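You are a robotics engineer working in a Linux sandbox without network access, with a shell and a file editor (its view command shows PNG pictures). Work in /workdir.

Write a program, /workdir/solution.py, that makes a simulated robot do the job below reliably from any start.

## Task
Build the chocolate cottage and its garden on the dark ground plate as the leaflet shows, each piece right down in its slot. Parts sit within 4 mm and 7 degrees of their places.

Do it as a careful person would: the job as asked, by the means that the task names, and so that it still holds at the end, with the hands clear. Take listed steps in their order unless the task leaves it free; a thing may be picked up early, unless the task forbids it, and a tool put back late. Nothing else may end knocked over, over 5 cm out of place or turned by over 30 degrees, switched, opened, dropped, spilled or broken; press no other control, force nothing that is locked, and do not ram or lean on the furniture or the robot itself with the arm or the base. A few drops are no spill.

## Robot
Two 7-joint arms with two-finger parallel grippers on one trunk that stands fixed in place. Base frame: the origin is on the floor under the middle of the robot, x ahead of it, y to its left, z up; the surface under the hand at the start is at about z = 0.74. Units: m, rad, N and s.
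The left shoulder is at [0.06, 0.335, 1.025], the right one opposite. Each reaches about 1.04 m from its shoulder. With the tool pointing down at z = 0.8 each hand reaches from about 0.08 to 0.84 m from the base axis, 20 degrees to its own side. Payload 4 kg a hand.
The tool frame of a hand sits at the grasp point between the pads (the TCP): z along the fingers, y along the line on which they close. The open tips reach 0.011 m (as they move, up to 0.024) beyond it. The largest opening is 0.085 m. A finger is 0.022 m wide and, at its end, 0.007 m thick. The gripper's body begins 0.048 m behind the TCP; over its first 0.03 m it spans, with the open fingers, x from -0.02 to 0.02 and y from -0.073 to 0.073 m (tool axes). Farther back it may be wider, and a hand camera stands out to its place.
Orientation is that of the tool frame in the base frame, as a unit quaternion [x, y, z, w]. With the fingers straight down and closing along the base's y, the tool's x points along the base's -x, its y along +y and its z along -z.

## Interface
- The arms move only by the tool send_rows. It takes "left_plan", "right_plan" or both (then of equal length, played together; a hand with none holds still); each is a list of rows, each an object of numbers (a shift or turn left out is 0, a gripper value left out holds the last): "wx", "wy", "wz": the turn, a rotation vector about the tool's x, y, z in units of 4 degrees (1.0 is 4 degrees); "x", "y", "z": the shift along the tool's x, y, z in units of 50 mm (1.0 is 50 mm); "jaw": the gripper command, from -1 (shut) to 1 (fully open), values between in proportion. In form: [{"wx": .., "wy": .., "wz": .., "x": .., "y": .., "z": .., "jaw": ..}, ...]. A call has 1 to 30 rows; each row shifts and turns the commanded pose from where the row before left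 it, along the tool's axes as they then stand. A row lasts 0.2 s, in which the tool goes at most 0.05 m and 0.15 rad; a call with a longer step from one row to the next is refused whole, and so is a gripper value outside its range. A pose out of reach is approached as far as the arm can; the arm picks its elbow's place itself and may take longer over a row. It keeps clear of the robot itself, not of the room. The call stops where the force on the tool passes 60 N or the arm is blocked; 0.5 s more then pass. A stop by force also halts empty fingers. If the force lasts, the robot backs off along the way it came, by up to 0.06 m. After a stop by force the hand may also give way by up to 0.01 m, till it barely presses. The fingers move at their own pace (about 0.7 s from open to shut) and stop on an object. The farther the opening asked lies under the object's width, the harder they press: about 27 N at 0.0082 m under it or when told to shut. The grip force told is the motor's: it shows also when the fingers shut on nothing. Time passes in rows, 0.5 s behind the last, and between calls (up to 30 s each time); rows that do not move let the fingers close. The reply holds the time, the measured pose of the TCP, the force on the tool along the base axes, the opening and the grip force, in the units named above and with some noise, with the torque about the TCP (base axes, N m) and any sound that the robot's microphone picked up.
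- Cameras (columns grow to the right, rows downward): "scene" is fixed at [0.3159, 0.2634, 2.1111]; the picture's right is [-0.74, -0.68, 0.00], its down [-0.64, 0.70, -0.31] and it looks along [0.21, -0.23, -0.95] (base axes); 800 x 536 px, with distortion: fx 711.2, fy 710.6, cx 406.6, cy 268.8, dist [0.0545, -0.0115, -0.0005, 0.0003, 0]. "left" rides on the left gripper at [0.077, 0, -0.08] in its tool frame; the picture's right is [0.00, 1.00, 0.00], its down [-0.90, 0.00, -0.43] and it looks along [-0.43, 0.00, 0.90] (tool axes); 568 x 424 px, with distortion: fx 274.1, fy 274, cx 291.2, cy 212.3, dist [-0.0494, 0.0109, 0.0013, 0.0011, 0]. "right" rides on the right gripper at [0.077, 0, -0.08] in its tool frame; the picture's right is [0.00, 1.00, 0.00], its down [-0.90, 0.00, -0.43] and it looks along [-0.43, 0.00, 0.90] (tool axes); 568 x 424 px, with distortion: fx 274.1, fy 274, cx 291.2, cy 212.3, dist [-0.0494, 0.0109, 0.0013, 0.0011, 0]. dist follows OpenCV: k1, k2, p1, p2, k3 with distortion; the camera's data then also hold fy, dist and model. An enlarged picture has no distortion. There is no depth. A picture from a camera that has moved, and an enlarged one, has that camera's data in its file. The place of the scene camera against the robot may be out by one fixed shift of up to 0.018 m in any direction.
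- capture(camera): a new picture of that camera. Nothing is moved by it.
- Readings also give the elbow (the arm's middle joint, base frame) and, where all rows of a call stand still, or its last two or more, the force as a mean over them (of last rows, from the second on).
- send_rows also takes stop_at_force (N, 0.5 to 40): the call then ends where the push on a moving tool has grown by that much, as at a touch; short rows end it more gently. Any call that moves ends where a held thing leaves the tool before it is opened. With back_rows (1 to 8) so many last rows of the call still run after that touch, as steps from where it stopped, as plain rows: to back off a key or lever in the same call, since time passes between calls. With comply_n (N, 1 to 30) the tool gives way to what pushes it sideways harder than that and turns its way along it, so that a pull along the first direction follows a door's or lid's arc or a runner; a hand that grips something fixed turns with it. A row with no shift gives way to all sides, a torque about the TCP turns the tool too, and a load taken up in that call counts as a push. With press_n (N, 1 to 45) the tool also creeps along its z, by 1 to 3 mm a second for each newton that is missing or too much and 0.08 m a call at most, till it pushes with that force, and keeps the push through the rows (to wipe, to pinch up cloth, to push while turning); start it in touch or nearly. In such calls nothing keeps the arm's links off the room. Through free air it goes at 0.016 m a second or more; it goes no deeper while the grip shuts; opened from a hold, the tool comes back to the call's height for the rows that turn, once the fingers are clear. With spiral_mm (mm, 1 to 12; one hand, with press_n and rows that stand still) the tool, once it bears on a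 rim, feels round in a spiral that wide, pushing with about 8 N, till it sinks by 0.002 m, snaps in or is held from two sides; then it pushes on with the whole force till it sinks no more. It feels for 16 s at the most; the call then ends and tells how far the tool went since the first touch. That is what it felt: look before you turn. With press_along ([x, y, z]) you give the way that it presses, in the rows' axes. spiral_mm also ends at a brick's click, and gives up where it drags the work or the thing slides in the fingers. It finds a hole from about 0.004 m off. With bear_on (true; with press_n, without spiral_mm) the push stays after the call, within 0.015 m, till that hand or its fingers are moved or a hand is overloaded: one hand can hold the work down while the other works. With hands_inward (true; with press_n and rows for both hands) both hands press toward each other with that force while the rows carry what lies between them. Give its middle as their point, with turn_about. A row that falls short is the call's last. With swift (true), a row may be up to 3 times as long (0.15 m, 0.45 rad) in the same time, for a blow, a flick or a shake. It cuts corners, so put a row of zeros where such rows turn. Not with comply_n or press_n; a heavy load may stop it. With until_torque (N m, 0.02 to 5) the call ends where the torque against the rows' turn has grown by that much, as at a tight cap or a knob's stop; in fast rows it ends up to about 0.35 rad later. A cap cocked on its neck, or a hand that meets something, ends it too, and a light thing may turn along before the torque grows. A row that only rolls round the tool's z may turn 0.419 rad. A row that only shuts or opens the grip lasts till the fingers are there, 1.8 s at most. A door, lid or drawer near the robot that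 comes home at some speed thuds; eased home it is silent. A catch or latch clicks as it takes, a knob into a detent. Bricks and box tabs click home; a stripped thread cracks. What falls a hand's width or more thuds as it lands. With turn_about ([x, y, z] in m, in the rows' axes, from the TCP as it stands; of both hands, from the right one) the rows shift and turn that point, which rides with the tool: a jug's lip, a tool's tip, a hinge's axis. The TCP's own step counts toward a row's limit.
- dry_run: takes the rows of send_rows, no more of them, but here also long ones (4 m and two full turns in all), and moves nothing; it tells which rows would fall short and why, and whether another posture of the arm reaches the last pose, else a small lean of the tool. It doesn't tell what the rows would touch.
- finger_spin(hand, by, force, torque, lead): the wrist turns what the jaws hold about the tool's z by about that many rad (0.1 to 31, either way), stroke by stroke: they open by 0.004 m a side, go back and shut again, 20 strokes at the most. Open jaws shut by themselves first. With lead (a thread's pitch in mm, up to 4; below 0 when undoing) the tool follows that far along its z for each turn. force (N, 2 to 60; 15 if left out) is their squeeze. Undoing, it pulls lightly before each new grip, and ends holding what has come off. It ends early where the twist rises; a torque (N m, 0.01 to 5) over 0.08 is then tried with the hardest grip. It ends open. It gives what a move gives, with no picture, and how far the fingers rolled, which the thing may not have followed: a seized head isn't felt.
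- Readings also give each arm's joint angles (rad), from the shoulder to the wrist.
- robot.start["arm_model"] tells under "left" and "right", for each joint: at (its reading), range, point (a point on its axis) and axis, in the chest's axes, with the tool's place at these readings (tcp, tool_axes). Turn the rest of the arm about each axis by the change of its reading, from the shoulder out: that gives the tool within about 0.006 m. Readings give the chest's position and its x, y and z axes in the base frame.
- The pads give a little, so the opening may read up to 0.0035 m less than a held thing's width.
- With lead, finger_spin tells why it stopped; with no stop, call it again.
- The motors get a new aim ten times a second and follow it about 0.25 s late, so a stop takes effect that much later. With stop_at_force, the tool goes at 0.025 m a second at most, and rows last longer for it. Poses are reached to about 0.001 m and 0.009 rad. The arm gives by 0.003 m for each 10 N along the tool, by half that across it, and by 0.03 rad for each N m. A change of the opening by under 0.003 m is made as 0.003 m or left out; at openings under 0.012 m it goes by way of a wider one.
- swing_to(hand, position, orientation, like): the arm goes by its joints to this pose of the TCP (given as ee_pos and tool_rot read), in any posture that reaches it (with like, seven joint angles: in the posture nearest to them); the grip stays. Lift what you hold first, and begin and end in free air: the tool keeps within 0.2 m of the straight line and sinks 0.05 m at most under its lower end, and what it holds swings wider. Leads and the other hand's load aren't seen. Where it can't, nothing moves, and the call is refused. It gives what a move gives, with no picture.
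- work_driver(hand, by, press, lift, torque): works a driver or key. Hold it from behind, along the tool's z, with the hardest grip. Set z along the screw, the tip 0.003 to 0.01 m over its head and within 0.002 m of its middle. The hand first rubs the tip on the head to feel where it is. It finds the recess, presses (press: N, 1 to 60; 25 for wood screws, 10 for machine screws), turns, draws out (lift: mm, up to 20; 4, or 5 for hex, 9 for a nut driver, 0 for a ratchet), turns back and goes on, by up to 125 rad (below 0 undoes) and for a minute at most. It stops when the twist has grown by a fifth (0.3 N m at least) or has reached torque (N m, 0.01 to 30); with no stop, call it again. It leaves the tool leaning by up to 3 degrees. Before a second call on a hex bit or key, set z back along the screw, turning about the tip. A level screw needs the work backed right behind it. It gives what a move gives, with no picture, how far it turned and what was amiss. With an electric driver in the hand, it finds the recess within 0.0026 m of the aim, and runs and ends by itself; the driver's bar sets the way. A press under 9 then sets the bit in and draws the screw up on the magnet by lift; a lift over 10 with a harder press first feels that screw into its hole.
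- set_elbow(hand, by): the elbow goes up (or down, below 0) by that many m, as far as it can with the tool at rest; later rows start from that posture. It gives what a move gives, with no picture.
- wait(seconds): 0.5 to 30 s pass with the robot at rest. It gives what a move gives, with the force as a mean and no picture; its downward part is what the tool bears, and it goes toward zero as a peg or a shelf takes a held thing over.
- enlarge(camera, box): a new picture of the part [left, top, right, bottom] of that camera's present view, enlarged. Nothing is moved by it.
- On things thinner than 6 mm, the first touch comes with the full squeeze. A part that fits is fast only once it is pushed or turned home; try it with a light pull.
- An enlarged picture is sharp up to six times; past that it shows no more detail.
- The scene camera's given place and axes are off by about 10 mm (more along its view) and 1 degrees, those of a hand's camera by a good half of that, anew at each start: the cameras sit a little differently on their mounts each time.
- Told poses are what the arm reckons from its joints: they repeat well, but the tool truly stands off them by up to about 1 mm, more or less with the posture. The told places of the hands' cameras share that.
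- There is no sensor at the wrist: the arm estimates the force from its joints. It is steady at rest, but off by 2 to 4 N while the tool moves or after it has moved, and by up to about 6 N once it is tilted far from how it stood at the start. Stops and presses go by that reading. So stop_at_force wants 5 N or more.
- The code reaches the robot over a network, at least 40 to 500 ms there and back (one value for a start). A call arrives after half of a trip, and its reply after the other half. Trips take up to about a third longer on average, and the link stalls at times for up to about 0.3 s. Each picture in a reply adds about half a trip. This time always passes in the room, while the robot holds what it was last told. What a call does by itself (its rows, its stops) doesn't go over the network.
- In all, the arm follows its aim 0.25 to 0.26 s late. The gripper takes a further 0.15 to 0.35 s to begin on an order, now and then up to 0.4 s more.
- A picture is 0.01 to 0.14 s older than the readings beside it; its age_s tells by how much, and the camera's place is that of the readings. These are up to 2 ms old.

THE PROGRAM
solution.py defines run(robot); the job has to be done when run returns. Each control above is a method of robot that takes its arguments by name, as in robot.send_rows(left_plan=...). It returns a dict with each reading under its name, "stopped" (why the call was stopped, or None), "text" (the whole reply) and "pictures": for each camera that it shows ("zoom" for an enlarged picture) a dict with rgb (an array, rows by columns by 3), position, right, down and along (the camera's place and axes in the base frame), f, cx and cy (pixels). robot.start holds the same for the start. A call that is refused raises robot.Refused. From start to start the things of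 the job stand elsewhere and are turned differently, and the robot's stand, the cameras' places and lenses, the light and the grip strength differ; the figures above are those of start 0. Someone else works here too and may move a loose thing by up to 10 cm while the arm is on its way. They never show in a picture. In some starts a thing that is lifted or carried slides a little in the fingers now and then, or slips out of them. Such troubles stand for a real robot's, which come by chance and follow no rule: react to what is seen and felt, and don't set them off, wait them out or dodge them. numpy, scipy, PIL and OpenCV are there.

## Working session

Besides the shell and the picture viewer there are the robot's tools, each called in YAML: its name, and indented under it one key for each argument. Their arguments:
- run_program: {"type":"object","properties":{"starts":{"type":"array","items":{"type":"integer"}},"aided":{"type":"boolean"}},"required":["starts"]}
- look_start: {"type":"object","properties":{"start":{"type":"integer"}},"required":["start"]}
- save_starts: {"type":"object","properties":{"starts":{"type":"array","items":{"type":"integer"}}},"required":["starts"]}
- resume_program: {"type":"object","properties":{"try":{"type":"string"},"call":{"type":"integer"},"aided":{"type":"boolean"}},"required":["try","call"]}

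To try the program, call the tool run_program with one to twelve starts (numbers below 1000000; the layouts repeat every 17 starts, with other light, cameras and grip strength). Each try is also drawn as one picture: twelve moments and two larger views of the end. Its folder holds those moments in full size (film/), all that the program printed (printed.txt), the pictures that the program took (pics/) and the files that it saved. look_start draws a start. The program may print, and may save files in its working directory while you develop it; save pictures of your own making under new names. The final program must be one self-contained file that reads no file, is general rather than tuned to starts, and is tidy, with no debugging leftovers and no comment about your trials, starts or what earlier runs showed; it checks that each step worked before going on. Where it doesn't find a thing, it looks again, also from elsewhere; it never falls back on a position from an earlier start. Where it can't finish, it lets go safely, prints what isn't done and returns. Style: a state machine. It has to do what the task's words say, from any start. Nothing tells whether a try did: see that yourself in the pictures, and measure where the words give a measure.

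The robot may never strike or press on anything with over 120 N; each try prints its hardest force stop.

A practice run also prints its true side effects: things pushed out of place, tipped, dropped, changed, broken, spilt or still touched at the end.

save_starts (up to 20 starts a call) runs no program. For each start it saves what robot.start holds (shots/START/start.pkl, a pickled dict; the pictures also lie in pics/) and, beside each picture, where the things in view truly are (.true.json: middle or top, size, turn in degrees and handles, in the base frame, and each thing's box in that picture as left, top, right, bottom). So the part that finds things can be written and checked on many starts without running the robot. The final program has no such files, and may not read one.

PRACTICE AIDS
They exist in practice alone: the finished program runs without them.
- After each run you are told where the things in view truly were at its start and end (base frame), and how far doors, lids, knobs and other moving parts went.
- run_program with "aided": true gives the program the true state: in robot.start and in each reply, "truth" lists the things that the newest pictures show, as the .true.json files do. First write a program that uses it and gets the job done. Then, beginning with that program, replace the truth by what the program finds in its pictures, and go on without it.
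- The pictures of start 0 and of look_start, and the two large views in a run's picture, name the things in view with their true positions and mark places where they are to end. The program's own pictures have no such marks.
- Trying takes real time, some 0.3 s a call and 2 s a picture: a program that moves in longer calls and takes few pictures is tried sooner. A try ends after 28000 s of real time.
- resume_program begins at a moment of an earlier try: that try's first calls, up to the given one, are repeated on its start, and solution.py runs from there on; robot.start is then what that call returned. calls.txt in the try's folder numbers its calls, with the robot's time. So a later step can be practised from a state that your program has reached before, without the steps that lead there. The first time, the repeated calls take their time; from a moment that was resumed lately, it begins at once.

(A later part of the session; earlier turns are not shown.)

```bash
cd /workdir && cat src/i_job.py
```

```text
# ---------------------------------------------------------------- the job

GATE = 2.5 * MM                 # a piece is lined up this far over a gap that it has to enter
IN_LINE = 0.6 * MM
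PUSHES = ((7, 1.3 * MM), (12, 2.5 * MM))        # force, and how near to its goal it has to bring the piece
NUDGES = np.array([(0, 0), (0, 0), (0, 0), (0, 1), (0, -1), (1, 0), (-1, 0), (1, 1), (-1, -1), (1, -1), (-1, 1)]) * 0.8 * MM
TRIES = 30                      # so often it may choose anew or recover before it gives up, unless it gets further


class State(Enum):
    SURVEY = auto()
    CHOOSE = auto()
    LOCATE = auto()
    PICK = auto()
    HAND_OVER = auto()
    SET_DOWN = auto()
    CARRY = auto()
    ALIGN = auto()
    INSERT = auto()
    RELEASE = auto()
    CHECK = auto()
    INSPECT = auto()
    RECOVER = auto()
    GIVE_UP = auto()
    DONE = auto()


class Job:
    """The state machine: each state is the method of its name, and gives the next state."""

    def __init__(self, robot):
        self.cell, self.steps = Cell(robot), leaflet_steps()
        self.state, self.failed, self.tries, self.fewest = State.SURVEY, None, 0, len(self.steps)
        self.step, self.plan, self.narrows, self.pecks = self.steps[0], None, [], 0

    def run(self):
        while self.state is not State.DONE:
            self.tries += self.state in (State.CHOOSE, State.RECOVER)
            self.state = self.state if self.tries <= TRIES else State.GIVE_UP
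            try:
                self.state = getattr(self, self.state.name.lower())()
            except Setback as setback:
                print(f"Setback in {self.state.name}: {setback}")
                self.state, self.failed = State.RECOVER, self.state

    def seated(self, step):
        """The piece that sits in the step's seat, if there is one."""
        seat = self.cell.plate.pose @ step.seat
        pieces = [thing for thing in self.cell.family(self.cell.plate) if thing.kind is step.kind]
        return next((piece for piece in pieces if step.kind.sits_at(piece.pose, seat)), None)

    @property
    def todo(self):
        return [step for step in self.steps if not self.seated(step)]

    @property
    def seat(self):
        """Where the piece of this step is let go."""
        return raised(self.cell.plate.pose @ self.step.seat, self.step.let_go * MM)

    @property
    def onward(self):
        """The state in which the plan goes on with the piece in a hand."""
        return State.HAND_OVER if self.plan.meeting else State.SET_DOWN if self.plan.relayed else State.CARRY

    # ------------------------------------------------------------ finding and choosing

    def survey(self):
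        cell = self.cell
        if cell.doubt == MOUNT_DOUBT:
            cell.search([cell.plate])
            cell.calibrate()
        cell.search([thing for thing in cell.missing if thing not in cell.strays])
        for piece in [thing for thing in cell.missing if thing in cell.strays]:
            cell.hunt(piece)
        return State.CHOOSE

    def choose(self):
        cell, todo = self.cell, self.todo
        if cell.missing:
            return State.SURVEY
        if not todo:
            return State.INSPECT
        held, placed = [arm.load for arm in cell.arms.values() if arm.load], [self.seated(step) for step in self.steps]
        self.step = next((step for step in todo if held and step.kind is held[0].kind), todo[0])
        spare = sorted((t for t in cell.things if t.kind is self.step.kind and t not in placed), key=lambda t: t.middle[0])
        for least in LEAST_ROOMS:
            self.plan = None
            for piece in held or [thing for thing in spare if thing in cell.strays] or spare:
                if price(self.plan) > GOOD_COST:
                    self.plan = cheapest([self.plan, Planner(cell, piece, self.seat, least).plan()])
            if self.plan:
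                return State.LOCATE if self.plan.pick else self.onward
        raise Setback(f"no grip takes the {self.step.name} to its place")

    def locate(self):
        """Looks at the piece from right above its grip."""
        cell, piece, arm, way = self.cell, self.plan.piece, self.plan.picker, self.plan.pick
        tool, root = way.tool(piece.kind, piece.pose), piece.chain[0]
        hover = raised(tool @ shift(-0.045 * Z), way.rise)
        if arm.model.spare_reach(hover) < 0.012:
            hover = raised(tool @ shift(-way.back * Z), way.rise)
        arm.set_jaws(FULL_OPENING)
        if not cell.router(arm).arms_are_apart(way.posture, [tool, raised(tool, way.rise), hover]):
            cell.park(cell.other(arm))
        cell.travel(arm, hover, way.posture)
        view = cell.look(arm, halo(piece.shape, piece.pose, 0.02 if root is piece else 0.05))
        if cell.register([view], root, 4) < (0.5 if root in cell.strays else SURE):
            cell.lose(root)
            raise Setback(f"the {root.kind.name} is not where it was")
        if root is not piece and agreement([view], [piece])[0] < 0.65 and not cell.recheck(piece, piece.pose, [view]):
            raise Setback(f"the {piece.kind.name} is not where it was")
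        distance, angle = gap(tool, way.tool(piece.kind, piece.pose))
        stayed = gap(arm.tool, hover)[0] < 5 * MM
        return State.PICK if stayed and distance < 8 * MM and angle < 6 * DEG else State.CHOOSE

    # ------------------------------------------------------------ taking

    def pick(self):
        piece, arm, way = self.plan.piece, self.plan.picker, self.plan.pick
        tool = way.tool(piece.kind, piece.pose)
        off = tool @ shift(-way.back * Z)
        arm.set_jaws(way.width + 2 * PICK_GAP)
        arm.go(raised(off, way.rise))
        arm.way_out = way.back, tool[2, 3] + way.rise
        arm.go(raised(off, 0.04 * (not way.back)), pace=4 * MM, stop_at_force=10)
        view = self.cell.look(arm, halo(piece.shape, piece.pose, 0.02))
        fit([view], [view.station], self.cell.family(piece.chain[0]))
        share, count = agreement([view], [piece])
        if share < 0.35 and count > 15:
            self.cell.lose(piece.chain[0])
            raise Setback(f"the {piece.kind.name} is no longer where it was")
        arm.go(raised(off, 0.012 * (not way.back)), tool, pace=4 * MM, stop_at_force=10)
        arm.settle(tool)
        arm.grip(piece, way)
        arm.withdraw()
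        return self.onward

    def hand_over(self):
        cell, plan = self.cell, self.plan
        piece, giver, taker, way, meet = plan.piece, plan.picker, plan.placer, plan.place, plan.meeting
        taker.set_jaws(FULL_OPENING)
        cell.travel(giver, meet.part @ meet.grips[giver.hand], meet.postures[giver.hand][-1])
        offered = piece.kind.nearest(piece.pose, meet.part)
        piece.put(offered, giver.station)
        giver.note_grip()
        if not cell.reach(taker, offered @ way.grip @ shift(-PASS_BACK * Z), meet.postures[taker.hand][0], 3 * MM):
            raise Setback("the hands find no way to meet")
        views = [cell.look(arm, halo(piece.shape, piece.pose, 0.02)) for arm in (giver, taker)]
        self.find_in_hand(giver, views, [view.station for view in views], [])
        tool = taker.told(piece.pose @ way.grip)
        distance, angle = gap(offered @ way.grip, piece.pose @ way.grip)
        grips, widths = {giver.hand: inv(piece.local), taker.hand: way.grip}, {giver.hand: giver.width, taker.hand: way.width}
        if distance > 0.02 or angle > 10 * DEG or not hands_fit(piece.kind, grips, widths, least=MM):
            return State.CHOOSE
        taker.set_jaws(way.width + 2 * PICK_GAP)
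        taker.go(tool @ shift(-0.045 * Z))
        taker.way_out = PASS_BACK, 0
        taker.go(tool, pace=4 * MM, stop_at_force=10)
        taker.settle(tool)
        taker.grip(piece, way)
        taker.way_out, giver.way_out = None, taker.way_out
        giver.let_go(PICK_GAP)
        giver.withdraw()
        plan.picker, plan.pick, plan.meeting = taker, None, None
        return State.CARRY

    @staticmethod
    def find_in_hand(arm, views, frames, others):
        """Finds the held piece's pose in the hand, together with the frames that place the other things."""
        piece = arm.load
        slid = refind(views, piece, arm.slips) > arm.slips[0][0]
        fit(views, frames + [piece], others + [piece], searches=0)
        share, count = agreement(views, [piece])
        if share < 0.25 and count > 20:
            raise Setback(f"the {piece.kind.name} is not seen in the hand")
        seen = share > 0.75 and count > 20
        if seen or slid:
            arm.slips = SLIPS[not seen:]
            arm.note_grip()

    # ------------------------------------------------------------ placing

    def can_leave(self, part, gap_):
        """Whether the hand, holding the piece as it now does, can leave it at this pose."""
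        arm, way = self.plan.placer, self.plan.place
        tool, things = part @ inv(arm.load.local), self.cell.things + [self.cell.table]
        distance, angle = gap(tool, part @ way.grip)
        room = clearance(hand_at(way.width + 2 * gap_).skin, tool, things, 2 * MM)[0]
        return room > -0.5 * MM and arm.model.spare_reach(tool) > 0.004 and distance < 0.025 and angle < 15 * DEG

    def set_down(self):
        """Leaves the piece on the table, to be gripped anew."""
        cell, piece, arm, way = self.cell, self.plan.piece, self.plan.placer, self.plan.place
        cell.travel(arm, raised(way.part @ way.grip, way.rise), way.posture)
        self.find_in_hand(arm, [cell.look(arm, halo(piece.shape, piece.pose, 0.02))], [], [])
        if not self.can_leave(way.part, PICK_GAP):
            return State.CHOOSE
        arm.way_out = way.back, (way.part @ way.grip)[2, 3] + way.rise
        arm.set_down(way.part @ inv(piece.local))
        piece.put(way.part)
        cell.strays.add(piece)
        arm.withdraw()
        return State.CHOOSE

    def carry(self):
        cell, piece, arm, way = self.cell, self.plan.piece, self.plan.placer, self.plan.place
        part = piece.kind.nearest(self.seat, way.part)
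        tool = part @ inv(piece.local)
        cell.travel(arm, raised(tool, way.rise), way.posture)
        self.narrows, self.pecks = [height * MM for height in self.step.narrows], 0
        cell.other(arm).set_jaws(FULL_OPENING)
        path = [tool, raised(tool, way.rise / 2), raised(tool @ shift(-way.back * Z), way.rise)]
        cell.watch(arm, raised(part, self.narrows[-1] + GATE), path)
        arm.way_out = way.back, arm.tool[2, 3]
        self.measure(wide=True)
        return State.ALIGN if self.can_leave(piece.kind.nearest(self.seat, way.part), RELEASE_GAP) else State.CHOOSE

    def measure(self, wide=False):
        """Finds the plate and the held piece with both cameras."""
        cell, piece, arm = self.cell, self.plan.piece, self.plan.placer
        around = np.vstack([halo(piece.shape, piece.pose, 0.015), halo(piece.shape, self.seat, 0.04)])
        views = [cell.look(each, around) for each in (arm, cell.other(arm))]
        cell.find_plate(views, 4 if wide else 1.5)
        self.find_in_hand(arm, views, [cell.plate] + [view.station for view in views], cell.family(cell.plate))

    def offset(self):
        """The seat that the held piece is meant for, its height over it, and how far its lower edge strays from it."""
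        piece = self.plan.piece
        seat = piece.kind.nearest(self.cell.plate.pose @ self.step.seat, piece.pose)
        if piece.kind.turns == ROUND:
            seat = pose(aimed(Z, piece.pose[:3, 0]), seat[:3, 3])
        seat = shift(np.r_[NUDGES[self.pecks], 0] @ self.cell.plate.pose[:3, :3].T) @ seat
        errors = piece.corners - apply(seat, piece.shape.corners)
        heights = apply(seat, piece.shape.corners)[:, 2] - seat[2, 3]
        stray = np.linalg.norm(errors[:, :2], axis=1) / (1 + np.maximum(heights - self.narrows[0], 0) / 0.03)
        return seat, errors[:, 2].mean(), stray.max()

    def align(self):
        """Lines the piece up over the next gap."""
        piece, arm, gate = self.plan.piece, self.plan.placer, self.narrows[0] + GATE
        for attempt in range(6):
            seat, height, stray = self.offset()
            if abs(height - gate) < 1.5 * MM and stray < (IN_LINE + 0.15 * MM * attempt) * self.step.leeway:
                return State.INSERT
            level = blend(piece.pose, raised(seat, height), 1 if stray > 2 * MM else 0.7)
            target = arm.told(raised(level, gate - height) @ inv(piece.local))
            if height > gate + 6 * MM:
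                arm.go(raised(target, height - gate), pace=5 * MM)
                arm.go(target, pace=4 * MM, stop_at_force=10)
                arm.settle(target)
            else:
                arm.go(*[raised(arm.tool, gate - height)] * bool(height < gate - MM), target, pace=3 * MM)
            self.measure()
        raise Setback(f"the {self.step.name} does not come in line")

    def insert(self):
        """Lowers the piece through the gap; where it stands on the rim, it is lined up anew."""
        arm, narrow = self.plan.placer, self.narrows[0]
        goal = self.narrows[1] + GATE if len(self.narrows) > 1 else self.step.let_go * MM
        for force, home in PUSHES:
            drop = self.offset()[1] - (goal or -1.5 * MM)
            arm.follow(line(arm.tool, raised(arm.tool, -drop), 2 * MM), stop_at_force=force)
            self.measure()
            _, height, stray = self.offset()
            if height < goal + home:
                self.narrows, self.pecks = self.narrows[1:], 0
                return State.ALIGN if self.narrows else State.RELEASE
            if height > narrow - 2.5 * MM or stray > 1.5 * MM * self.step.leeway:
                break
        self.pecks += 1
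        if self.pecks == len(NUDGES):
            raise Setback(f"the {self.step.name} does not go in")
        return State.ALIGN

    def release(self):
        piece, arm = self.plan.piece, self.plan.placer
        piece.put(raised(piece.pose, -self.step.let_go * MM), self.cell.plate)
        arm.let_go(RELEASE_GAP)
        arm.withdraw()
        return State.CHECK

    def check(self):
        """Makes sure of the piece just placed, and of the earlier ones that show beside it."""
        cell, piece, arm = self.cell, self.plan.piece, self.plan.placer
        arm.set_jaws(FULL_OPENING)
        views = [cell.look(each, halo(piece.shape, piece.pose, 0.04)) for each in (arm, cell.other(arm))]
        cell.register(views, cell.plate, 2, without=piece)
        if not cell.recheck(piece, cell.plate.pose @ self.step.seat, views):
            raise Setback(f"the {self.step.name} is not in its place")
        print(f"The {self.step.name} is in its place.")
        cell.strays.discard(piece)
        cell.review(views, [thing for thing in cell.family(cell.plate) if thing is not piece])
        if len(self.todo) < self.fewest:
            self.tries, self.fewest = 0, len(self.todo)
        for each in cell.arms.values():
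            each.model.shunned.clear()
        return State.CHOOSE

    # ------------------------------------------------------------ ending

    def inspect(self):
        """Looks the finished work over from four sides, and takes the hands away."""
        cell, views = self.cell, []
        for arm in cell.arms.values():
            for azimuth in (5, 80):
                if cell.face(arm, cell.plate.middle + 0.04 * Z, 0.28, 38, azimuth):
                    views.append(cell.look(arm, np.vstack([thing.corners for thing in cell.family(cell.plate)])))
            cell.park(arm)
        cell.find_plate(views, 4)
        for step in self.steps:
            piece = self.seated(step)
            if not (piece and cell.recheck(piece, cell.plate.pose @ step.seat, views)):
                raise Setback(f"the {step.name} is not in its place")
        for arm in cell.arms.values():
            cell.park(arm)
        print("The cottage and its garden are built.")
        return State.DONE

    def recover(self):
        """Notes what was lost, or else which postures did not serve, and takes the hands out of narrow places."""
        cell = self.cell
        for arm in cell.arms.values():
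            arm.slips = SLIPS[1:]
            if arm.load and not arm.holds(arm.load.kind):
                cell.lose(arm.load, astray=True)
                arm.load = None
        for arm, posture in () if cell.missing else self.postures_tried():
            arm.model.shunned.append(posture)
        if self.failed is State.PICK and self.plan.piece in cell.things:
            cell.lose(self.plan.piece, astray=True)
        for arm in cell.arms.values():
            arm.withdraw()
            if arm.load and self.failed is State.CHOOSE:
                cell.lay_down(arm)
        return State.CHOOSE

    def postures_tried(self):
        plan = self.plan
        if self.failed in (State.LOCATE, State.PICK):
            return [(plan.picker, plan.pick.posture)]
        if self.failed is State.HAND_OVER and plan.meeting:
            return [(self.cell.arms[hand], track[0]) for hand, track in plan.meeting.postures.items()]
        if self.failed in (State.SET_DOWN, State.CARRY, State.ALIGN, State.INSERT):
            watcher = self.cell.other(plan.placer)
            return [(plan.placer, plan.place.posture), (watcher, watcher.joints)]
        return []

    def give_up(self):
        """Lays down what the hands hold, and takes them away."""
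        for arm in self.cell.arms.values():
            try:
                arm.withdraw()
                if arm.load and arm.holds(arm.load.kind):
                    self.cell.lay_down(arm)
                self.cell.park(arm)
            except Setback as setback:
                print(f"The {arm.hand} hand stays where it is: {setback}")
        print("Not done: " + (", ".join(step.name for step in self.todo) or "the last look at the finished work"))
        return State.DONE


def run(robot):
    Job(robot).run()
```

```bash
cd /workdir && cat dev_log.py dev_inject.py /tmp/stop.py sm.py lg.py replay.py crop.py ed.py build.py
```

```text
# ---- development trailer: logs, state pickles
import pickle, time, io, base64, traceback, os
np.set_printoptions(precision=2, suppress=True, linewidth=200)
_KINDS = {k.name: k for k in list(globals().values()) if isinstance(k, Kind)}
_SHAPES = {**{k.name: k.shape for k in _KINDS.values()}, "table": TABLE}
_STEPS = leaflet_steps()
_D = dict(calls=0, pics=0, states=0, replies=[], robot=None, out=None, t=0.0, save=True)
STOP_AT, RESUME = None, None


def log(*a):
    line_ = " ".join(str(v) for v in a)
    if _D["out"]:
        _D["out"].write(line_ + "\n"); _D["out"].flush()
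    else:
        print(line_)


class _Pk(pickle.Pickler):
    def persistent_id(self, o):
        if isinstance(o, Kind): return ("kind", o.name)
        if isinstance(o, Step): return ("step", o.name)
        if isinstance(o, State): return ("state", o.name)
        if isinstance(o, Shape): return ("shape", [n for n, s in _SHAPES.items() if s is o][0])
        if isinstance(o, type) and o.__name__ in globals() and globals()[o.__name__] is o and o.__module__ == Job.__module__: return ("class", o.__name__)
        if o is _D["robot"]: return ("robot", 0)
        if isinstance(o, np.ndarray) and o.ndim == 3 and o.size > 100000: return ("none", 0)


class _Un(pickle.Unpickler):
    def persistent_load(self, p):
        k, n = p
        return dict(kind=lambda: _KINDS[n], shape=lambda: _SHAPES[n], robot=lambda: _D["robot"], none=lambda: None, state=lambda: State[n],
                    step=lambda: [s for s in _STEPS if s.name == n][0], **{"class": lambda: globals()[n]})[k]()


def _dumps(o):
    f = io.BytesIO(); _Pk(f).dump(o); return f.getvalue()


def _loads(b):
    return _Un(io.BytesIO(b)).load()


_call = Rig.call
def _logged_call(self, control, **a):
    try:
        r = _call(self, control, **a)
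    except Refusal as e:
        log("   REFUSED", str(e)[:230]); _D["replies"].append((control, str(e))); raise
    _D["calls"] += 1
    slim = {k: v for k, v in r.items() if k != "pictures"}
    slim["pictures"] = {c: {**{k: v for k, v in p.items() if k != "rgb"}, "index": _D["pics"]} for c, p in r.get("pictures", {}).items()}
    _D["pics"] += len(slim["pictures"]); _D["replies"].append((control, slim)); _D["t"] = r.get("time_s", _D["t"])
    if "truth" in r and r["truth"]: _D["truth"] = r["truth"]
    if control in ("send_rows", "swing_to"):
        h = a.get("hand") or ("left" if "left_plan" in a else "right"); rows = a.get(h + "_plan", [])
        snd = [l for l in r["text"].splitlines() if "sound" in l.lower() or "heard" in l.lower()]
        log(f"   {_D['calls']} {control[:5]} {h[0]} n{len(rows)}", "jaw" if rows and "jaw" in rows[0] else "", np.array(r[h + "_ee_pos"]) * 1000, "F", np.round(r[h + "_force"]), "open", round(r[h + "_opening"] * 1000, 1),
            r[h + "_gripper_force"], "t", round(_D["t"]), ("STOP " + str(r["stopped"])[:150]) if r["stopped"] else "", *snd,
            ("dq %.2f" % np.abs(np.array(r[h + "_joint angles"]) - a["like"]).max()) if "like" in a else "")
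    return r
Rig.call = _logged_call

_agreement = agreement
def agreement(views, traced):
    r = _agreement(views, traced)
    if not (_D.get("quiet") and r[0] > 0.7): log(f"      agree {traced[0].kind.name} {r[0]:.2f} n{r[1]} pic{_D['pics']}", *[np.round(v.station.change / np.repeat([MM, DEG], 3), 1) for v in views if len(traced) > 1 or not traced[0].kind.pinches])
    if "hook" in _D: _D["hook"](views, traced, r)
    return r

_measure = Job.measure
def _logged_measure(self, wide=False):
    _measure(self, wide)
    seat, h, stray = self.offset(); p = self.plan.piece; u = np.repeat([MM, DEG], 3)
    log(f"    MEASURE h {h / MM:.1f} stray {stray / MM:.2f} off", untwist(inv(seat) @ p.pose) / u, "inhand", untwist(p.local @ self.plan.place.grip) / u, "plate", untwist(self.cell.plate.pose)[[0, 1, 5]] / u[[0, 1, 5]])
Job.measure = _logged_measure


def _pose_text(t):
    T = t.pose
    return f"{t.kind.name} {np.round(t.middle * 1000, 1)} yaw {np.degrees(np.arctan2(T[1, 0], T[0, 0])):.1f} tilt {np.degrees(np.arccos(np.clip(T[2, 2], -1, 1))):.1f}"


def _wrap(state):
    name = state.name.lower(); method = getattr(Job, name)
    def wrapped(self):
        _D["states"] += 1; n = _D["states"]; t0 = time.process_time()
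        if _D["save"]:
            open(f"s{n:03d}.pkl", "wb").write(_dumps((self, {k: _D[k] for k in ("calls", "pics", "states")}, len(_D["replies"]))))
        log(f"== {n} {state.name} [{self.todo[0].name if self.todo else ''}] call {_D['calls']} t {_D['t']:.0f} cpu {t0:.0f}")
        if STOP_AT and STOP_AT(self): return State.DONE
        try:
            nxt = method(self)
        except Setback as e:
            log("  SETBACK", e); raise
        finally:
            if _D["save"]: pickle.dump(_D["replies"], open("replies.pkl", "wb"))
        if state is State.SURVEY:
            for t in self.cell.things:
                if t.parent is None or t in self.cell.strays: log("   ", _pose_text(t))
            log("    level", self.cell.level, *[untwist(inv(a.nominal) @ a.mount.local) / np.repeat([MM, DEG], 3) for a in self.cell.arms.values()])
        if state is State.CHOOSE and nxt in (State.LOCATE, State.CARRY, State.HAND_OVER, State.SET_DOWN):
            p = self.plan; d = lambda w: "-" if w is None else "w%.0f tilt %.0f back %.0f rise %.0f" % (w.width / MM, np.degrees(np.arccos(-(w.part @ w.grip)[2, 2])), w.back / MM, w.rise / MM)
            log(f"    PLAN {p.cost:.1f} {p.picker.hand} {d(p.pick)} -> {p.placer.hand} {d(p.place)} {'RELAY %s' % np.round(p.place.part[:2, 3] * 1000) if p.relayed else ''}{'MEET %s' % np.round(p.meeting.part[:3, 3] * 1000) if p.meeting else ''} cpu {time.process_time() - t0:.1f}")
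        if state in (State.LOCATE, State.CHECK):
            p = self.plan.piece; log("    AT", _pose_text(p))
            if state is State.CHECK:
                st = self.step
                log("    SEAT", st.name, untwist(inv(p.kind.nearest(self.cell.plate.pose @ st.seat, p.pose)) @ p.pose) / np.repeat([MM, DEG], 3))
            for t in _D.get("truth", []):
                if np.linalg.norm(np.array(t["centre"]) - p.middle) < 0.012: log("    TRUE", t["name"], np.array(t["centre"]) * 1000, t["yaw"], t["tilt"])
        return nxt
    setattr(Job, name, wrapped)
for _s in State:
    if _s is not State.DONE: _wrap(_s)


def run(robot):
    _D["robot"], _D["out"] = robot, open("log.txt", "w")
    if RESUME:
        job, d, _ = _loads(base64.b64decode(RESUME)); _D.update(calls=d["calls"], states=d["states"] - 1)
        if "left_ee_pos" in robot.start: job.cell.rig.reading = robot.start
    else:
        job = Job(robot); job.steps = _STEPS; job.step = _STEPS[0]
    _D['job'] = job
    try:
        job.run()
    except Exception:
        log(traceback.format_exc()); print(traceback.format_exc()[-900:])
    print("END t", _D["t"], "calls", _D["calls"], "pics", _D["pics"], "cpu", round(time.process_time()))
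# ---- development trailer: lets pieces fall on purpose, to practise the recovery
INJECT = dict(share=0.4, steps=None, done=set(), due=None, rng=None)
_grip, _move = Arm.grip, Arm.move
def _inj_grip(self, piece, way):
    INJECT["due"] = None
    _grip(self, piece, way)
    rng = INJECT["rng"] = INJECT["rng"] or np.random.default_rng(int(abs(self.rig.robot.start["pictures"]["left"]["f"]) * 1e4) if "left" in self.rig.robot.start.get("pictures", {}) else 1)
    name = _D["job"].step.name
    if name not in INJECT["done"] and (name in INJECT["steps"] if INJECT["steps"] else rng.random() < INJECT["share"]):
        INJECT["due"] = int(rng.integers(1, 6))
    INJECT["done"].add(name)
def _inj_move(self, control, **a):
    r = _move(self, control, **a)
    rows = a.get(self.hand + "_plan", [{}])
    if self.load and INJECT["due"] and "jaw" not in rows[0] and _D["job"].state in (State.PICK, State.CARRY, State.HAND_OVER, State.SET_DOWN):
        INJECT["due"] -= 1
        if not INJECT["due"]:
            log("  INJECT", _pose_text(self.load))
            way = INJECT["rng"].normal(0, 0.12, 3) * (1, 1, 0) * (self.load.corners[:, 2].min() > 0.8) + Z * 0.1
            x, y, z = map(float, self.tool[:3, :3].T @ way)
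            self.rig.call("send_rows", **{self.hand + "_plan": [dict(x=x, y=y, z=z, jaw=min(1, 2 * (self.width + 0.008) / FULL_OPENING - 1))] * 4})
            self.rig.call("wait", seconds=1)
            self.asked = -1; held, self.load = self.load, None
            self.set_jaws(FULL_OPENING); self.go(raised(self.tool, 0.05)); self.load = held; self.stand_at(self.tool)
            raise Setback(f"the {held.kind.name} was let fall")
    return r
Arm.grip, Arm.move = _inj_grip, _inj_move
STOP_AT = lambda job: job.tries > 12 or len(job.todo) < 14
INJECT["steps"] = ["front gable", "right wall"]
"""sm.py RUN [from_state] [to_state]: compact log summary"""
import sys,re,glob
for run in sorted(glob.glob(f'/workdir/runs/{sys.argv[1]}')):
    a=int(sys.argv[2]) if len(sys.argv)>2 else 0; b=int(sys.argv[3]) if len(sys.argv)>3 else 9999
    print('#',run.split('/')[-1]); n=0; cur=''; ag=[]
    def flush():
        global cur
        if cur: print(cur)
        cur=''
    for l in open(run+'/log.txt'):
        l=l.rstrip(); m=re.match(r'== (\d+) (\w+) \[(.*)\] call (\d+) t (\d+)',l)
        if m: n=int(m[1])
        if not a<=n<=b: continue
        if m:
            if m[2]=='CHOOSE': flush(); cur=f'{n} {m[3]} t{m[5]}:'
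            elif m[2] in('ALIGN','INSERT'): cur+=' '+m[2][0]
            elif m[2] in('RECOVER','SURVEY','INSPECT','GIVE_UP','SET_DOWN'): cur+=f' {n}{m[2]}'
        elif 'PLAN' in l: cur+=' '+re.sub(r'ight|eft|tilt |back |rise |cpu ','',l.strip()[5:])+' |'
        elif 'MEASURE' in l: m=re.search(r'h (\S+) stray (\S+)',l); cur+=f' {float(m[1]):.0f}/{float(m[2]):.1f}'
        elif 'SEAT' in l: cur+=' SEAT'+re.sub(r'\s+',' ',l[l.index('['):])
        elif 'SETBACK' in l or 'REFUSED' in l: cur+=f' !!{n} '+l.strip()[:110]
        elif 'INJECT' in l: cur+=' INJ'
        elif 'STOP' in l: cur+='*'
        elif 'Error' in l: cur+=' '+l
    flush()
"""lg.py RUN from to [regex to drop]: raw log lines of these states"""
import sys,re,glob
run=glob.glob(f'/workdir/runs/{sys.argv[1]}')[0]; a,b=int(sys.argv[2]),int(sys.argv[3]); drop=sys.argv[4] if len(sys.argv)>4 else 'agree'; n=0
for l in open(run+'/log.txt'):
    m=re.match(r'== (\d+)',l); n=int(m[1]) if m else n
    if a<=n<=b and not re.search(drop,l): print(re.sub(r'\s+',' ',l.replace('send_ ','').replace('the force on the tool changed by as much as was asked; the commanded pose now lies',''))[:230])
"""replay.py RUN STATE [count]: re-runs states offline on the recorded replies; overlays go to v/o*.png"""
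import sys,glob,pickle,os
sys.path.insert(0,'/workdir')
exec(''.join(open(f).read() for f in sorted(glob.glob('/workdir/src/*.py')))+open('/workdir/dev_log.py').read())
from mont import mont
def overlay(view,traced,gain=1.5):
    im=np.clip(view.rgb*gain,0,255).astype(np.uint8)[...,::-1].copy()
    tr=Trace(view,traced)
    if len(tr.points):
        s,o=tr.scan(5); ok=(s*(np.abs(o)<(1.2+0.35*tr.per_mm)[:,None])).max(1)>np.where(tr.plain,0.3,0.15)
        for p,k,m in zip(tr.pixels,ok,tr.plain): cv2.circle(im,tuple(np.rint(p*8).astype(int)),8,((0,255,0) if k else (0,0,255)) if m else (255,200,0),-1,cv2.LINE_AA,3)
    return im
class Replay:
    class Refused(Exception): pass
    def __init__(self,run,at):
        self.replies=pickle.load(open(run+'/replies.pkl','rb')); self.at=at
        self.files=[f for f in sorted(glob.glob(run+'/pics/*.png'),key=lambda f:int(os.path.basename(f).split('_')[0])) if not os.path.basename(f).startswith('000')]
    def picture(self,p):
        p=dict(p); p['rgb']=cv2.imread(self.files[p['index']])[...,::-1].copy(); return p
    def __getattr__(self,control):
        def f(**a):
            pic=control in('capture','enlarge')
            while (self.replies[self.at][0] in('capture','enlarge'))!=pic:
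                if not pic: return self.last()
                self.at+=1
            c,r=self.replies[self.at]; self.at+=1
            if isinstance(r,str): raise self.Refused(r)
            r=dict(r); ps=[self.picture(p) for p in r['pictures'].values()]
            r['pictures']={n:p for p in ps for n in('zoom','left','right')} if False else ({('zoom' if control=='enlarge' else a['camera']):ps[0]} if ps else {})
            return r
        return f
    def last(self):
        return [r for c,r in self.replies[:self.at] if not isinstance(r,str) and 'left_ee_pos' in r][-1]
def load(run,n):
    run=glob.glob(f'/workdir/runs/{run}')[0]; R=Replay(run,0); _D['robot']=R; _D['save']=False
    job,d,at=_loads(open(f'{run}/s{n:03d}.pkl','rb').read()); R.at=at; _D.update(d); _D['states']-=1
    for a in job.cell.arms.values():
        if not hasattr(a,'way_out'): a.way_out=None; a.slips=SLIPS[-len(a.slips)-4:]
    return job,R
IMS=[]
def hook(views,traced,r):
    for v in views: IMS.append((overlay(v,traced),f'{traced[0].kind.name[:12]} {r[0]:.2f}'))
if __name__=='__main__':
    job,R=load(sys.argv[1],int(sys.argv[2])); _D['hook']=hook
    try:
        for _ in range(int(sys.argv[3]) if len(sys.argv)>3 else 1): job.state=getattr(job,job.state.name.lower())()
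    except (Setback,IndexError) as e: print('ENDED',repr(e))
    for f in glob.glob('/workdir/v/o*.png'): os.remove(f)
    for k in range(0,len(IMS),4): mont([i for i,_ in IMS[k:k+4]],2,f'/workdir/v/o{k//4}.png',1,[l for _,l in IMS[k:k+4]])
    print(len(IMS),'overlays')
"""crop.py RUN STATE: big crops round the piece in each fitted view of that state, plain and with the model"""
import sys; A=sys.argv[1:]; sys.argv=['x']
exec(open('/workdir/replay.py').read().split("if __name__")[0])
job,R=load(A[0],int(A[1])); out=[]; seen=set()
def hk(views,traced,r):
    if len(traced)>1 or not traced[0].kind.pinches: return
    for v in views:
        if id(v) in seen and len(A)<4: continue
        seen.add(id(v)); keep.append(v)
        p=v.project(traced[0].corners)[0]; c=(p.min(0)+p.max(0))/2; h=max(np.ptp(p,axis=0).max()/2*1.15,30); k=190/h
        M=np.array([[k,0,190-k*c[0]],[0,k,190-k*c[1]]]); im=cv2.warpAffine(v.rgb,M,(380,380),flags=cv2.INTER_CUBIC)
        im=(255*np.clip(im/230,0,1)**0.6).astype(np.uint8)[...,::-1].copy(); o=im.copy(); tr=Trace(v,traced)
        if len(tr.points):
            s,of=tr.scan(5); ok=(s*(np.abs(of)<(1.2+0.35*tr.per_mm)[:,None])).max(1)>np.where(tr.plain,0.3,0.15)
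            for q,g,m in zip(tr.pixels,ok,tr.plain): cv2.circle(o,tuple(np.rint((M@np.r_[q,1])*8).astype(int)),10,((0,255,0) if g else (0,0,255)) if m else ((255,200,0) if g else (255,0,255)),-1,cv2.LINE_AA,3)
        out.extend([im,o])
keep=[]; _D['hook']=hk
try:
    for _ in range(int(A[2]) if len(A)>2 else 1): job.state=getattr(job,job.state.name.lower())()
except (Setback,IndexError) as e: print('ENDED',repr(e))
mont(out[:12],4,'/workdir/v/m.png')
def sub(p,*pairs):
    p='/workdir/src/'+p; s=open(p).read()
    for a,b in pairs:
        assert s.count(a)>=1,(p,a)
        s=s.replace(a,b)
    open(p,'w').write(s)
def between(p,a,b,new):
    p='/workdir/src/'+p; s=open(p).read(); i=s.index(a); j=s.index(b,i) if b else len(s); open(p,'w').write(s[:i]+new+s[j:])
"""build.py [extra files...]: concatenates src/*.py (+ dev trailers) into solution.py"""
import sys,glob
text=''.join(open(f).read() for f in sorted(glob.glob('/workdir/src/*.py')))
for f in sys.argv[1:]: text+='\n\n'+open(f).read()
open('/workdir/solution.py','w').write(text); print(len(text.splitlines()),'lines')
```

```bash
cd /workdir && python3 sm.py '017_*' | cut -c1-420
```

```text
# 017_start10
 1SURVEY
2 back gable t94: 2.6 l w8 45 0 131 -> l w8 45 0 40  6.2 | 48/0.4 A 11/0.4 I -1/0.5 SEAT[ 0.17 -0.04 -0.34 0.02 -0.05 0.03]
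10 front gable t155: 0.9 l w8 30 0 131 -> l w8 30 0 116  0.8 | INJ !!12 SETBACK the gable was let fall 13RECOVER
14 front gable t187: 15SURVEY
16 front gable t226: 0.9 l w8 30 0 124 -> l w8 30 0 116  0.9 | 116/0.5 A 11/0.5 I -0/0.3 SEAT[-0.13 0.03 -0.24 -0.08 0.05 0.03]
24 right wall t291: 1.5 l w8 30 0 83 -> l w8 30 0 116  5.3 | INJ !!27 SETBACK the side wall was let fall 28RECOVER
29 right wall t333: 30SURVEY
31 right wall t408: 32SURVEY
33 right wall t464: 15.9 l w63 5 0 135 -> l w63 15 0 87 RELAY [680. 399.] 31.0 | 36SET_DOWN
37 right wall t543: 6.2 l w63 0 0 87 -> r w8 15 0 116 MEET [753.  68. 901.] 5.9 | !!40 SETBACK the hands find no way to meet 41RECOVER
42 right wall t585: 3.4 l - -> r w8 15 0 116 MEET [753.  68. 901.] 1.8 | !!43 SETBACK the hands find no way to meet 44RECOVER
45 right wall t589: 3.8 l - -> r w8 15 0 116 MEET [753.  68. 901.] 1.9 | !!46 SETBACK the hands find no way to meet 47RECOVER
48 right wall t595: 3.9 l - -> r w8 15 0 116 MEET [753.  68. 901.] 1.9 | 122/0.6 A 64/0.5 I 11/1.0 A 11/1.3 12/0.8 I -0/0.6 SEAT[ 0.17 0.18 -0.11 0.14 -0.19 0.39]
57 left wall t686: 1.2 l w8 15 0 72 -> l w8 15 0 116  3.2 | 120/2.2 A 64/0.5 I* 49/13.6 A 63/2.4 64/3.0 64/3.7 63/4.6 64/4.8 64/4.8 !!63 SETBACK the left wall does not come in line 64RECOVER
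65 left wall t775: !!65 SETBACK no grip takes the left wall to its place 66RECOVER
67 left wall t807: 68SURVEY
69 left wall t858: 1.4 l w8 30 0 135 -> l w8 30 0 116  3.6 | 119/1.3 A 64/0.9 65/0.7 I 12/1.0 A 12/0.5 I -0/0.3
# 017_start11
 1SURVEY
2 back gable t104: 4.0 l w8 30 0 131 -> r w8 60 0 40 MEET [665. -25. 820.] 8.2 | 47/0.8 A 11/0.4 I -1/0.4 SEAT[ 0.09 0.12 -0.25 -0.18 0.01 0.1 ]
11 front gable t179: 2.0 l w76 30 35 131 -> l w76 30 35 116  0.9 | INJ !!13 SETBACK the gable was let fall 14RECOVER
15 front gable t214: 16SURVEY
17 front gable t263: 4.8 l w76 23 0 89 -> r w8 15 0 116 MEET [679.  89. 813.] 2.2 | 117/3.3 A 12/0.5 I -1/0.4 SEAT[-0.03 0.02 -0.23 0.02 0.01 -0.15]
26 right wall t371: 1.3 l w8 30 0 83 -> l w8 30 0 116  5.9 | INJ !!29 SETBACK the side wall was let fall 30RECOVER
31 right wall t411: 32SURVEY
33 right wall t469: 5.1 l w63 14 0 123 -> r w8 15 0 116 MEET [698. 110. 844.] 6.1 | 119/1.7 A 64/0.4 I* 59/1.8 A 64/0.9 64/0.8 I* 54/7.1 A 64/2.9 65/0.5 I* 59/2.1 A 64/1.7 64/0.6 I* 59/1.6 A 64/1.9 65/0.8 I 10/0.5 A 12/1.2 11/0.2 I -0/0.3 SEAT[-0.16 0.21 -0.26 0.03 -0.02 0.33]
52 left wall t605: 0.9 l w8 15 0 72 -> l w8 15 0 116  2.4 | 120/1.3 A 66/0.3 I 10/1.0 A 12/0.6 I -0/0.3
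# 017_start12
 1SURVEY
2 back gable t105: 3.6 l w8 45 0 131 -> l w8 45 0 40  5.5 | 45/1.7 A 12/0.5 I -1/0.7 SEAT[-0.04 0.08 -0.35 -0.01 0.05 0.01]
10 front gable t169: 2.0 l w76 30 35 131 -> l w76 30 35 116  0.8 | INJ !!12 SETBACK the gable was let fall 13RECOVER
14 front gable t201: 15SURVEY
16 front gable t256: 4.3 l w76 36 0 88 -> r w8 30 0 116 MEET [636.  55. 893.] 2.1 | !!17 SETBACK the left arm finds no free way 18RECOVER
19 front gable t264: 5.1 l w76 51 0 88 -> r w8 30 0 116 MEET [645.  58. 856.] 3.3 | !!20 SETBACK the left arm finds no free way 21RECOVER
22 front gable t264: 4.7 l w76 21 0 88 -> r w8 30 0 116 MEET [674.  48. 817.] 4.5 | !!25 SETBACK the hands find no way to meet 26RECOVER
27 front gable t310: 3.0 l - -> r w8 30 0 116 MEET [674.  48. 817.] 0.6 | 118/0.8 A 11/0.5 I -1/0.4 SEAT[-0.08 0.12 -0.17 -0.06 -0.08 0.09]
34 right wall t368: 1.4 l w8 30 0 83 -> l w8 30 0 116  5.8 | INJ !!37 SETBACK the side wall was let fall 38RECOVER
39 right wall t415: 40SURVEY
41 right wall t474: 42SURVEY
43 right wall t530: 18.2 l w63 11 0 130 -> l w63 15 0 111 RELAY [ 589. -240.] 7.8 | 46SET_DOWN
47 right wall t581: 9.4 l w63 15 0 111 -> r w8 15 0 116 MEET [654. 148. 837.] 8.6 | 126/0.8 A 64/0.6 I 11/0.8 A 12/0.2 I -0/0.6 SEAT[ 0.23 0.19 -0.13 -0.01 0.09 -0.03]
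58 left wall t686: 0.9 l w8 15 0 72 -> l w8 15 0 116  2.6 | 120/1.8 A 65/0.7 I 11/0.9 A 12/1.1 12/0.8 I* 0/0.2
# 017_start13
 1SURVEY
2 back gable t128: 3.9 r w8 60 0 131 -> r w8 60 0 40  12.9 | 43/0.4 A 11/0.8 12/0.3 I -1/0.7 SEAT[ 0.01 -0.13 -0.33 0.01 0.01 0.14]
10 front gable t206: 2.2 l w76 30 35 131 -> l w76 30 35 116  1.4 | INJ !!12 SETBACK the gable was let fall 13RECOVER
14 front gable t248: 15SURVEY
16 front gable t388: 1.8 l w8 22 35 70 -> l w8 60 0 116  5.7 | !!17 SETBACK the left arm finds no free way 18RECOVER
19 front gable t405: 1.8 l w8 22 35 70 -> l w8 60 0 116  5.8 | !!20 SETBACK the left arm finds no free way 21RECOVER
22 front gable t405: 1.8 l w8 22 35 70 -> l w8 60 0 116  5.8 | !!23 SETBACK the left arm finds no free way 24RECOVER
25 front gable t405: 1.9 l w8 22 35 70 -> l w8 60 0 116  5.7 | !!26 SETBACK the left arm finds no free way 27RECOVER
28 front gable t405: 1.9 l w8 22 35 70 -> l w8 60 0 116  5.6 | !!29 SETBACK the left arm finds no free way 30RECOVER
```

```bash
cd /workdir && python3 lg.py 017_start10 60 63; python3 lg.py 017_start11 37 48 | cut -c1-200
```

```text
== 60 CARRY [left wall] call 294 t 717 cpu 105 
 295 swing r n0 [ 399.8 -400.3 1020.2] F [ 0. -1. 0.] open 85.3 0.1 t 721 dq 0.06 
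 296 swing l n0 [627.6 276.2 929.9] F [ 0. -0. -2.] open 8.0 20.7 t 723 dq 0.05 
 297 swing l n0 [646.7 208. 940. ] F [-2. -0. -4.] open 8.0 20.9 t 726 dq 0.06 
 298 swing l n0 [664.9 100.3 940.4] F [-1. -0. -3.] open 8.0 20.6 t 728 dq 0.06 
 299 swing l n0 [683.1 -46.2 932.5] F [-0. -1. -1.] open 8.0 21.2 t 730 dq 0.10 
 300 swing r n0 [ 678. -163.5 953.8] F [ 1. -1. -1.] open 85.3 0.1 t 735 dq 0.05 
 MEASURE h 120.2 stray 2.25 off [ 1.05 1.34 120.15 -0.61 -0.01 0.1 ] inhand [ 0.27 -0.95 0.14 0.58 0.12 -0.24] plate [668.91 -73.8 -92.79] 
== 61 ALIGN [left wall] call 302 t 735 cpu 106 
 303 l n1 [684.3 -44.8 933.4] F [-0. -1. -1.] open 8.0 20.6 t 738 
 304 l n15 [684.3 -43.3 876.6] F [ 1. -1. -0.] open 8.0 20.8 t 742 
 305 l n1 [684.6 -44.5 876.6] F [ 0. -1. -0.] open 8.0 20.4 t 743 
 MEASURE h 64.1 stray 0.46 off [-0.33 -0.06 64.05 0.02 -0.1 0.1 ] inhand [ 0.35 -1.01 0.24 0.63 0.16 -0.24] plate [669.12 -73.82 -92.79] 
== 62 INSERT [left wall] call 307 t 743 cpu 107 
 308 l n27 [685.5 -43. 857.9] F [-2. 0. -2.] open 8.0 20.7 t 748 STOP stopped in row 15 (left hand): on the row's line, as far along as t 
 MEASURE h 48.7 stray 13.55 off [-12.44 -1.41 49.86 -0.27 15.2 0.4 ] inhand [-4.97 -0.81 -0.64 0.68 14.62 -0.19] plate [669.05 -73.93 -92.8 ] 
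== 63 ALIGN [left wall] call 310 t 748 cpu 108 
 311 l n9 [687.3 -44.2 875.2] F [-0. 0. -3.] open 8.0 20.8 t 753 
 MEASURE h 63.3 stray 2.37 off [ 0.39 0.55 63.33 0.29 1.8 -0.3 ] inhand [-4.92 -0.79 -0.32 0.66 14.66 -0.18] plate [669.01 -74. -92.79] 
 314 l n2 [686.3 -43.8 875.7] F [-0. 0. -1.] open 8.0 20.9 t 756 
 MEASURE h 64.0 stray 2.98 off [ 1.42 -0.17 64.02 0.55 1.38 -0.23] inhand [-4.87 -0.86 -0.17 0.7 14.63 -0.25] plate [668.98 -73.93 -92.79] 
 317 l n2 [686. -43. 875.6] F [-1. -0. -1.] open 8.0 20.5 t 759 
 MEASURE h 63.8 stray 3.71 off [ 1.97 -0.8 63.79 0.55 1.37 -0.27] inhand [-4.88 -0.9 -0.08 0.72 14.6 -0.25] plate [668.98 -74.07 -92.78] 
 320 l n2 [685.4 -42.2 875.1] F [-1. -1. -2.] open 8.0 21.1 t 762 
 MEASURE h 63.4 stray 4.61 off [ 2.84 -2.07 63.45 0.21 1.16 0.09] inhand [-4.91 -0.83 -0.14 0.69 14.63 -0.11] plate [668.94 -74.1 -92.78] 
 323 l n3 [684.9 -42.4 876.1] F [-0. -0. -3.] open 8.0 20.8 t 768 
 MEASURE h 64.5 stray 4.82 off [ 3.32 -1.65 64.52 0.42 1.07 0.02] inhand [-4.95 -0.82 -0.1 0.64 14.64 -0.05] plate [668.97 -74.07 -92.78] 
 326 l n2 [684.9 -42.4 876.2] F [ 0. -0. -3.] open 8.0 20.1 t 770 
 MEASURE h 64.5 stray 4.83 off [ 3.32 -1.62 64.54 0.44 1.09 -0.01] inhand [-4.98 -0.82 -0.09 0.62 14.67 -0.02] plate [668.95 -74.09 -92.78] 
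 SETBACK the left wall does not come in line 
== 37 CARRY [right wall] call 232 t 532 cpu 52 
 233 r n2 [668.5 64.1 934.6] F [-1. -4. -2.] open 8.0 22.7 t 533 
 234 r n2 [668.3 64.7 972.9] F [-0. -4. -3.] open 8.0 22.7 t 534 
 235 swing r n0 [684.1 -30. 981.8] F [-1. -2. -1.] open 8.0 22.6 t 538 dq 0.01 
 236 swing r n0 [683.5 -79.5 984.5] F [-1. -1. -1.] open 8.0 22.4 t 541 dq 0.08 
 237 swing r n0 [668.2 -92.2 983.2] F [-0. -2. -2.] open 8.0 23.0 t 544 dq 0.08 
 238 r n2 [668.2 -92.9 932.1] F [-0. -3. -1.] open 8.0 22.7 t 545 
 239 l n1 jaw [636.6 146.1 890.5] F [ 1. 3. -0.] open 85.2 0.0 t 546 
 240 l n1 [636.6 146.3 915.6] F [-0. 1. -1.] open 85.2 0.1 t 547 
 241 l n1 [636.6 145.8 915.8] F [ 0. 1. -1.] open 85.2 0.1 t 548 
 242 swing l n0 [650.4 56.2 920.7] F [-1. 2. -1.] open 85.2 0.0 t 552 dq 0.01 
 MEASURE h 118.6 stray 1.73 off [ -1.35 -0.78 118.63 -0.07 -0.18 0.22] inhand [ 0.56 0.52 -0.94 0.15 -0.37 -0.07] plate [ 663.41 -51.71 -100.88] 
== 38 ALIGN [right wall] call 244 t 552 cpu 54 
 245 r n1 [666.1 -92.9 931.9] F [-1. -3. -2.] open 8.0 22.5 t 554 
 246 r n14 [666.1 -93. 877.4] F [-0. -2. -2.] open 8.0 22.6 t 557 
 MEASURE h 64.4 stray 0.40 off [-0.21 -0.08 64.41 0.01 -0.11 0.19] inhand [ 0.67 0.49 -1.04 0.07 -0.31 -0.04] plate [ 663.6 -51.84 -100.87] 
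== 39 INSERT [right wall] call 248 t 557 cpu 55 
 249 r n27 [666.5 -93.8 872.5] F [-1. -3. 0.] open 8.0 22.5 t 560 STOP stopped in row 7 (right hand): on the row's line, as far along as t 
 MEASURE h 59.3 stray 1.78 off [-1.35 0.88 59.33 0.17 0.46 -0.48] inhand [ 0.61 0.44 -0.98 -0.05 -0.25 0.05] plate [ 663.51 -51.64 -100.88] 
== 40 ALIGN [right wall] call 251 t 560 cpu 55 
 252 r n3 [665.7 -92.2 877.1] F [-1. -3. -2.] open 8.0 23.0 t 562 
 MEASURE h 63.9 stray 0.87 off [ 0.2 -0.81 63.94 -0. -0.05 -0.05] inhand [ 0.55 0.41 -0.99 -0.14 -0.22 0.09] plate [ 663.48 -51.56 -100.87] 
 255 r n1 [665.8 -92.3 877.2] F [-1. -3. -2.] open 8.0 22.7 t 563 
 MEASURE h 64.0 stray 0.78 off [ 0.12 -0.71 63.97 0.06 -0.04 -0.05] inhand [ 0.52 0.36 -0.96 -0.19 -0.21 0.08] plate [ 663.48 -51.6 -100.87] 
== 41 INSERT [right wall] call 257 t 563 cpu 57 
 258 r n27 [666.8 -95.1 865.3] F [-0. -4. -0.] open 8.0 22.9 t 567 STOP stopped in row 10 (right hand): on the row's line, as far along as 
 MEASURE h 53.5 stray 7.14 off [-6.55 2.44 53.77 0.73 6.65 -0.45] inhand [-1.75 0.27 -1.38 -0.42 6.22 0.34] plate [ 663.49 -51.65 -100.92] 
== 42 ALIGN [right wall] call 260 t 567 cpu 58 
 261 r n6 [667.3 -91.5 877.2] F [-1. -1. -2.] open 8.0 23.1 t 570 
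 MEASURE h 64.0 stray 2.94 off [ 1.47 -2.31 64.01 -0.41 -0.34 0.43] inhand [-1.71 0.36 -1.49 -0.39 6.47 0.36] plate [ 663.61 -51.67 -100.85] 
 264 r n1 [668.3 -93.8 877.5] F [-1. -1. -2.] open 8.0 22.8 t 572 
 MEASURE h 64.6 stray 0.45 off [-0.33 -0.28 64.55 -0.15 0.21 0.05] inhand [-1.77 0.32 -1.56 -0.37 6.53 0.25] plate [ 663.64 -51.62 -100.84] 
== 43 INSERT [right wall] call 266 t 572 cpu 59 
 267 r n27 [668.4 -94.5 872. ] F [-1. -2. -1.] open 8.0 23.1 t 574 STOP stopped in row 7 (right hand): on the row's line, as far along as t 
 MEASURE h 59.1 stray 2.09 off [-1.49 1.24 59.08 0.14 0.97 -0.41] inhand [-1.84 0.33 -1.61 -0.39 6.64 0.24] plate [ 663.47 -51.52 -100.86] 
== 44 ALIGN [right wall] call 269 t 574 cpu 60 
 270 r n3 [668.4 -92.5 877.6] F [ 0. -1. -2.] open 8.0 23.1 t 576 
 MEASURE h 64.4 stray 1.70 off [ 1.45 -0.83 64.43 0.05 -0.43 0.08] inhand [-1.88 0.32 -1.51 -0.37 6.73 0.16] plate [ 663.63 -51.57 -100.84] 
 273 r n1 [668.8 -93.9 876.6] F [ 0. -2. -2.] open 8.0 23.0 t 578 
 MEASURE h 63.8 stray 0.55 off [-0.33 0.38 63.78 0.02 0.35 0.11] inhand [-1.89 0.31 -1.62 -0.38 6.75 0.09] plate [ 663.65 -51.63 -100.84] 
== 45 INSERT [right wall] call 275 t 578 cpu 61 
 276 r n27 [669.2 -94.9 872.4] F [-0. -4. 1.] open 8.0 22.8 t 581 STOP stopped in row 6 (right hand): on the row's line, as far along as t 
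 MEASURE h 59.4 stray 1.61 off [-1.17 1.05 59.4 0.03 0.73 0.11] inhand [-1.94 0.28 -1.63 -0.42 6.78 0.11] plate [ 663.58 -51.47 -100.84] 
== 46 ALIGN [right wall] call 278 t 581 cpu 62 
 279 r n3 [667.3 -92. 877.2] F [-0. -3. -2.] open 8.0 23.1 t 583 
 MEASURE h 64.1 stray 1.91 off [ 1.1 -1.46 64.09 -0.05 -0.41 0.17] inhand [-1.9 0.37 -1.57 -0.44 6.83 0.17] plate [ 663.65 -51.6 -100.84] 
 282 r n1 [667.6 -93.7 877.7] F [-0. -2. -2.] open 8.0 22.4 t 584 
 MEASURE h 64.7 stray 0.85 off [ 0.43 0.59 64.67 -0.05 -0.4 0.22] inhand [-1.95 0.38 -1.61 -0.42 6.82 0.08] plate [ 663.61 -51.53 -100.83] 
== 47 INSERT [right wall] call 284 t 584 cpu 63 
 285 r n27 [667.5 -93.3 822.8] F [-1. -2. -2.] open 8.0 23.1 t 591 
 MEASURE h 9.7 stray 0.54 off [ 0.41 -0.21 9.75 0.01 -0.42 0.25] inhand [-1.86 0.28 -1.51 -0.42 6.76 0.04] plate [ 663.5 -51.6 -100.83] 
== 48 ALIGN [right wall] call 287 t 591 cpu 64 
 288 r n2 [667.3 -92.6 824.8] F [-1. -2. -2.] open 8.0 23.0 t 593 
 MEASURE h 11.6 stray 1.25 off [ 1.12 -0.42 11.58 0.27 0. -0.18] inhand [-1.84 0.28 -1.53 -0.4 6.76 0.04] plate [ 663.64 -51.65 -100.86] 
 291 r n1 [668. -93.9 824.2] F [-1. -2. -2.] open 8.0 23.3 t 595 
 MEASURE h 11.2 stray 0.25 off [-0.11 0.01 11.17 -0.18 0.22 0.28] inhand [-1.87 0.26 -1.53 -0.4 6.74 0.03] plate [ 663.58 -51.47 -100.86] 
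```

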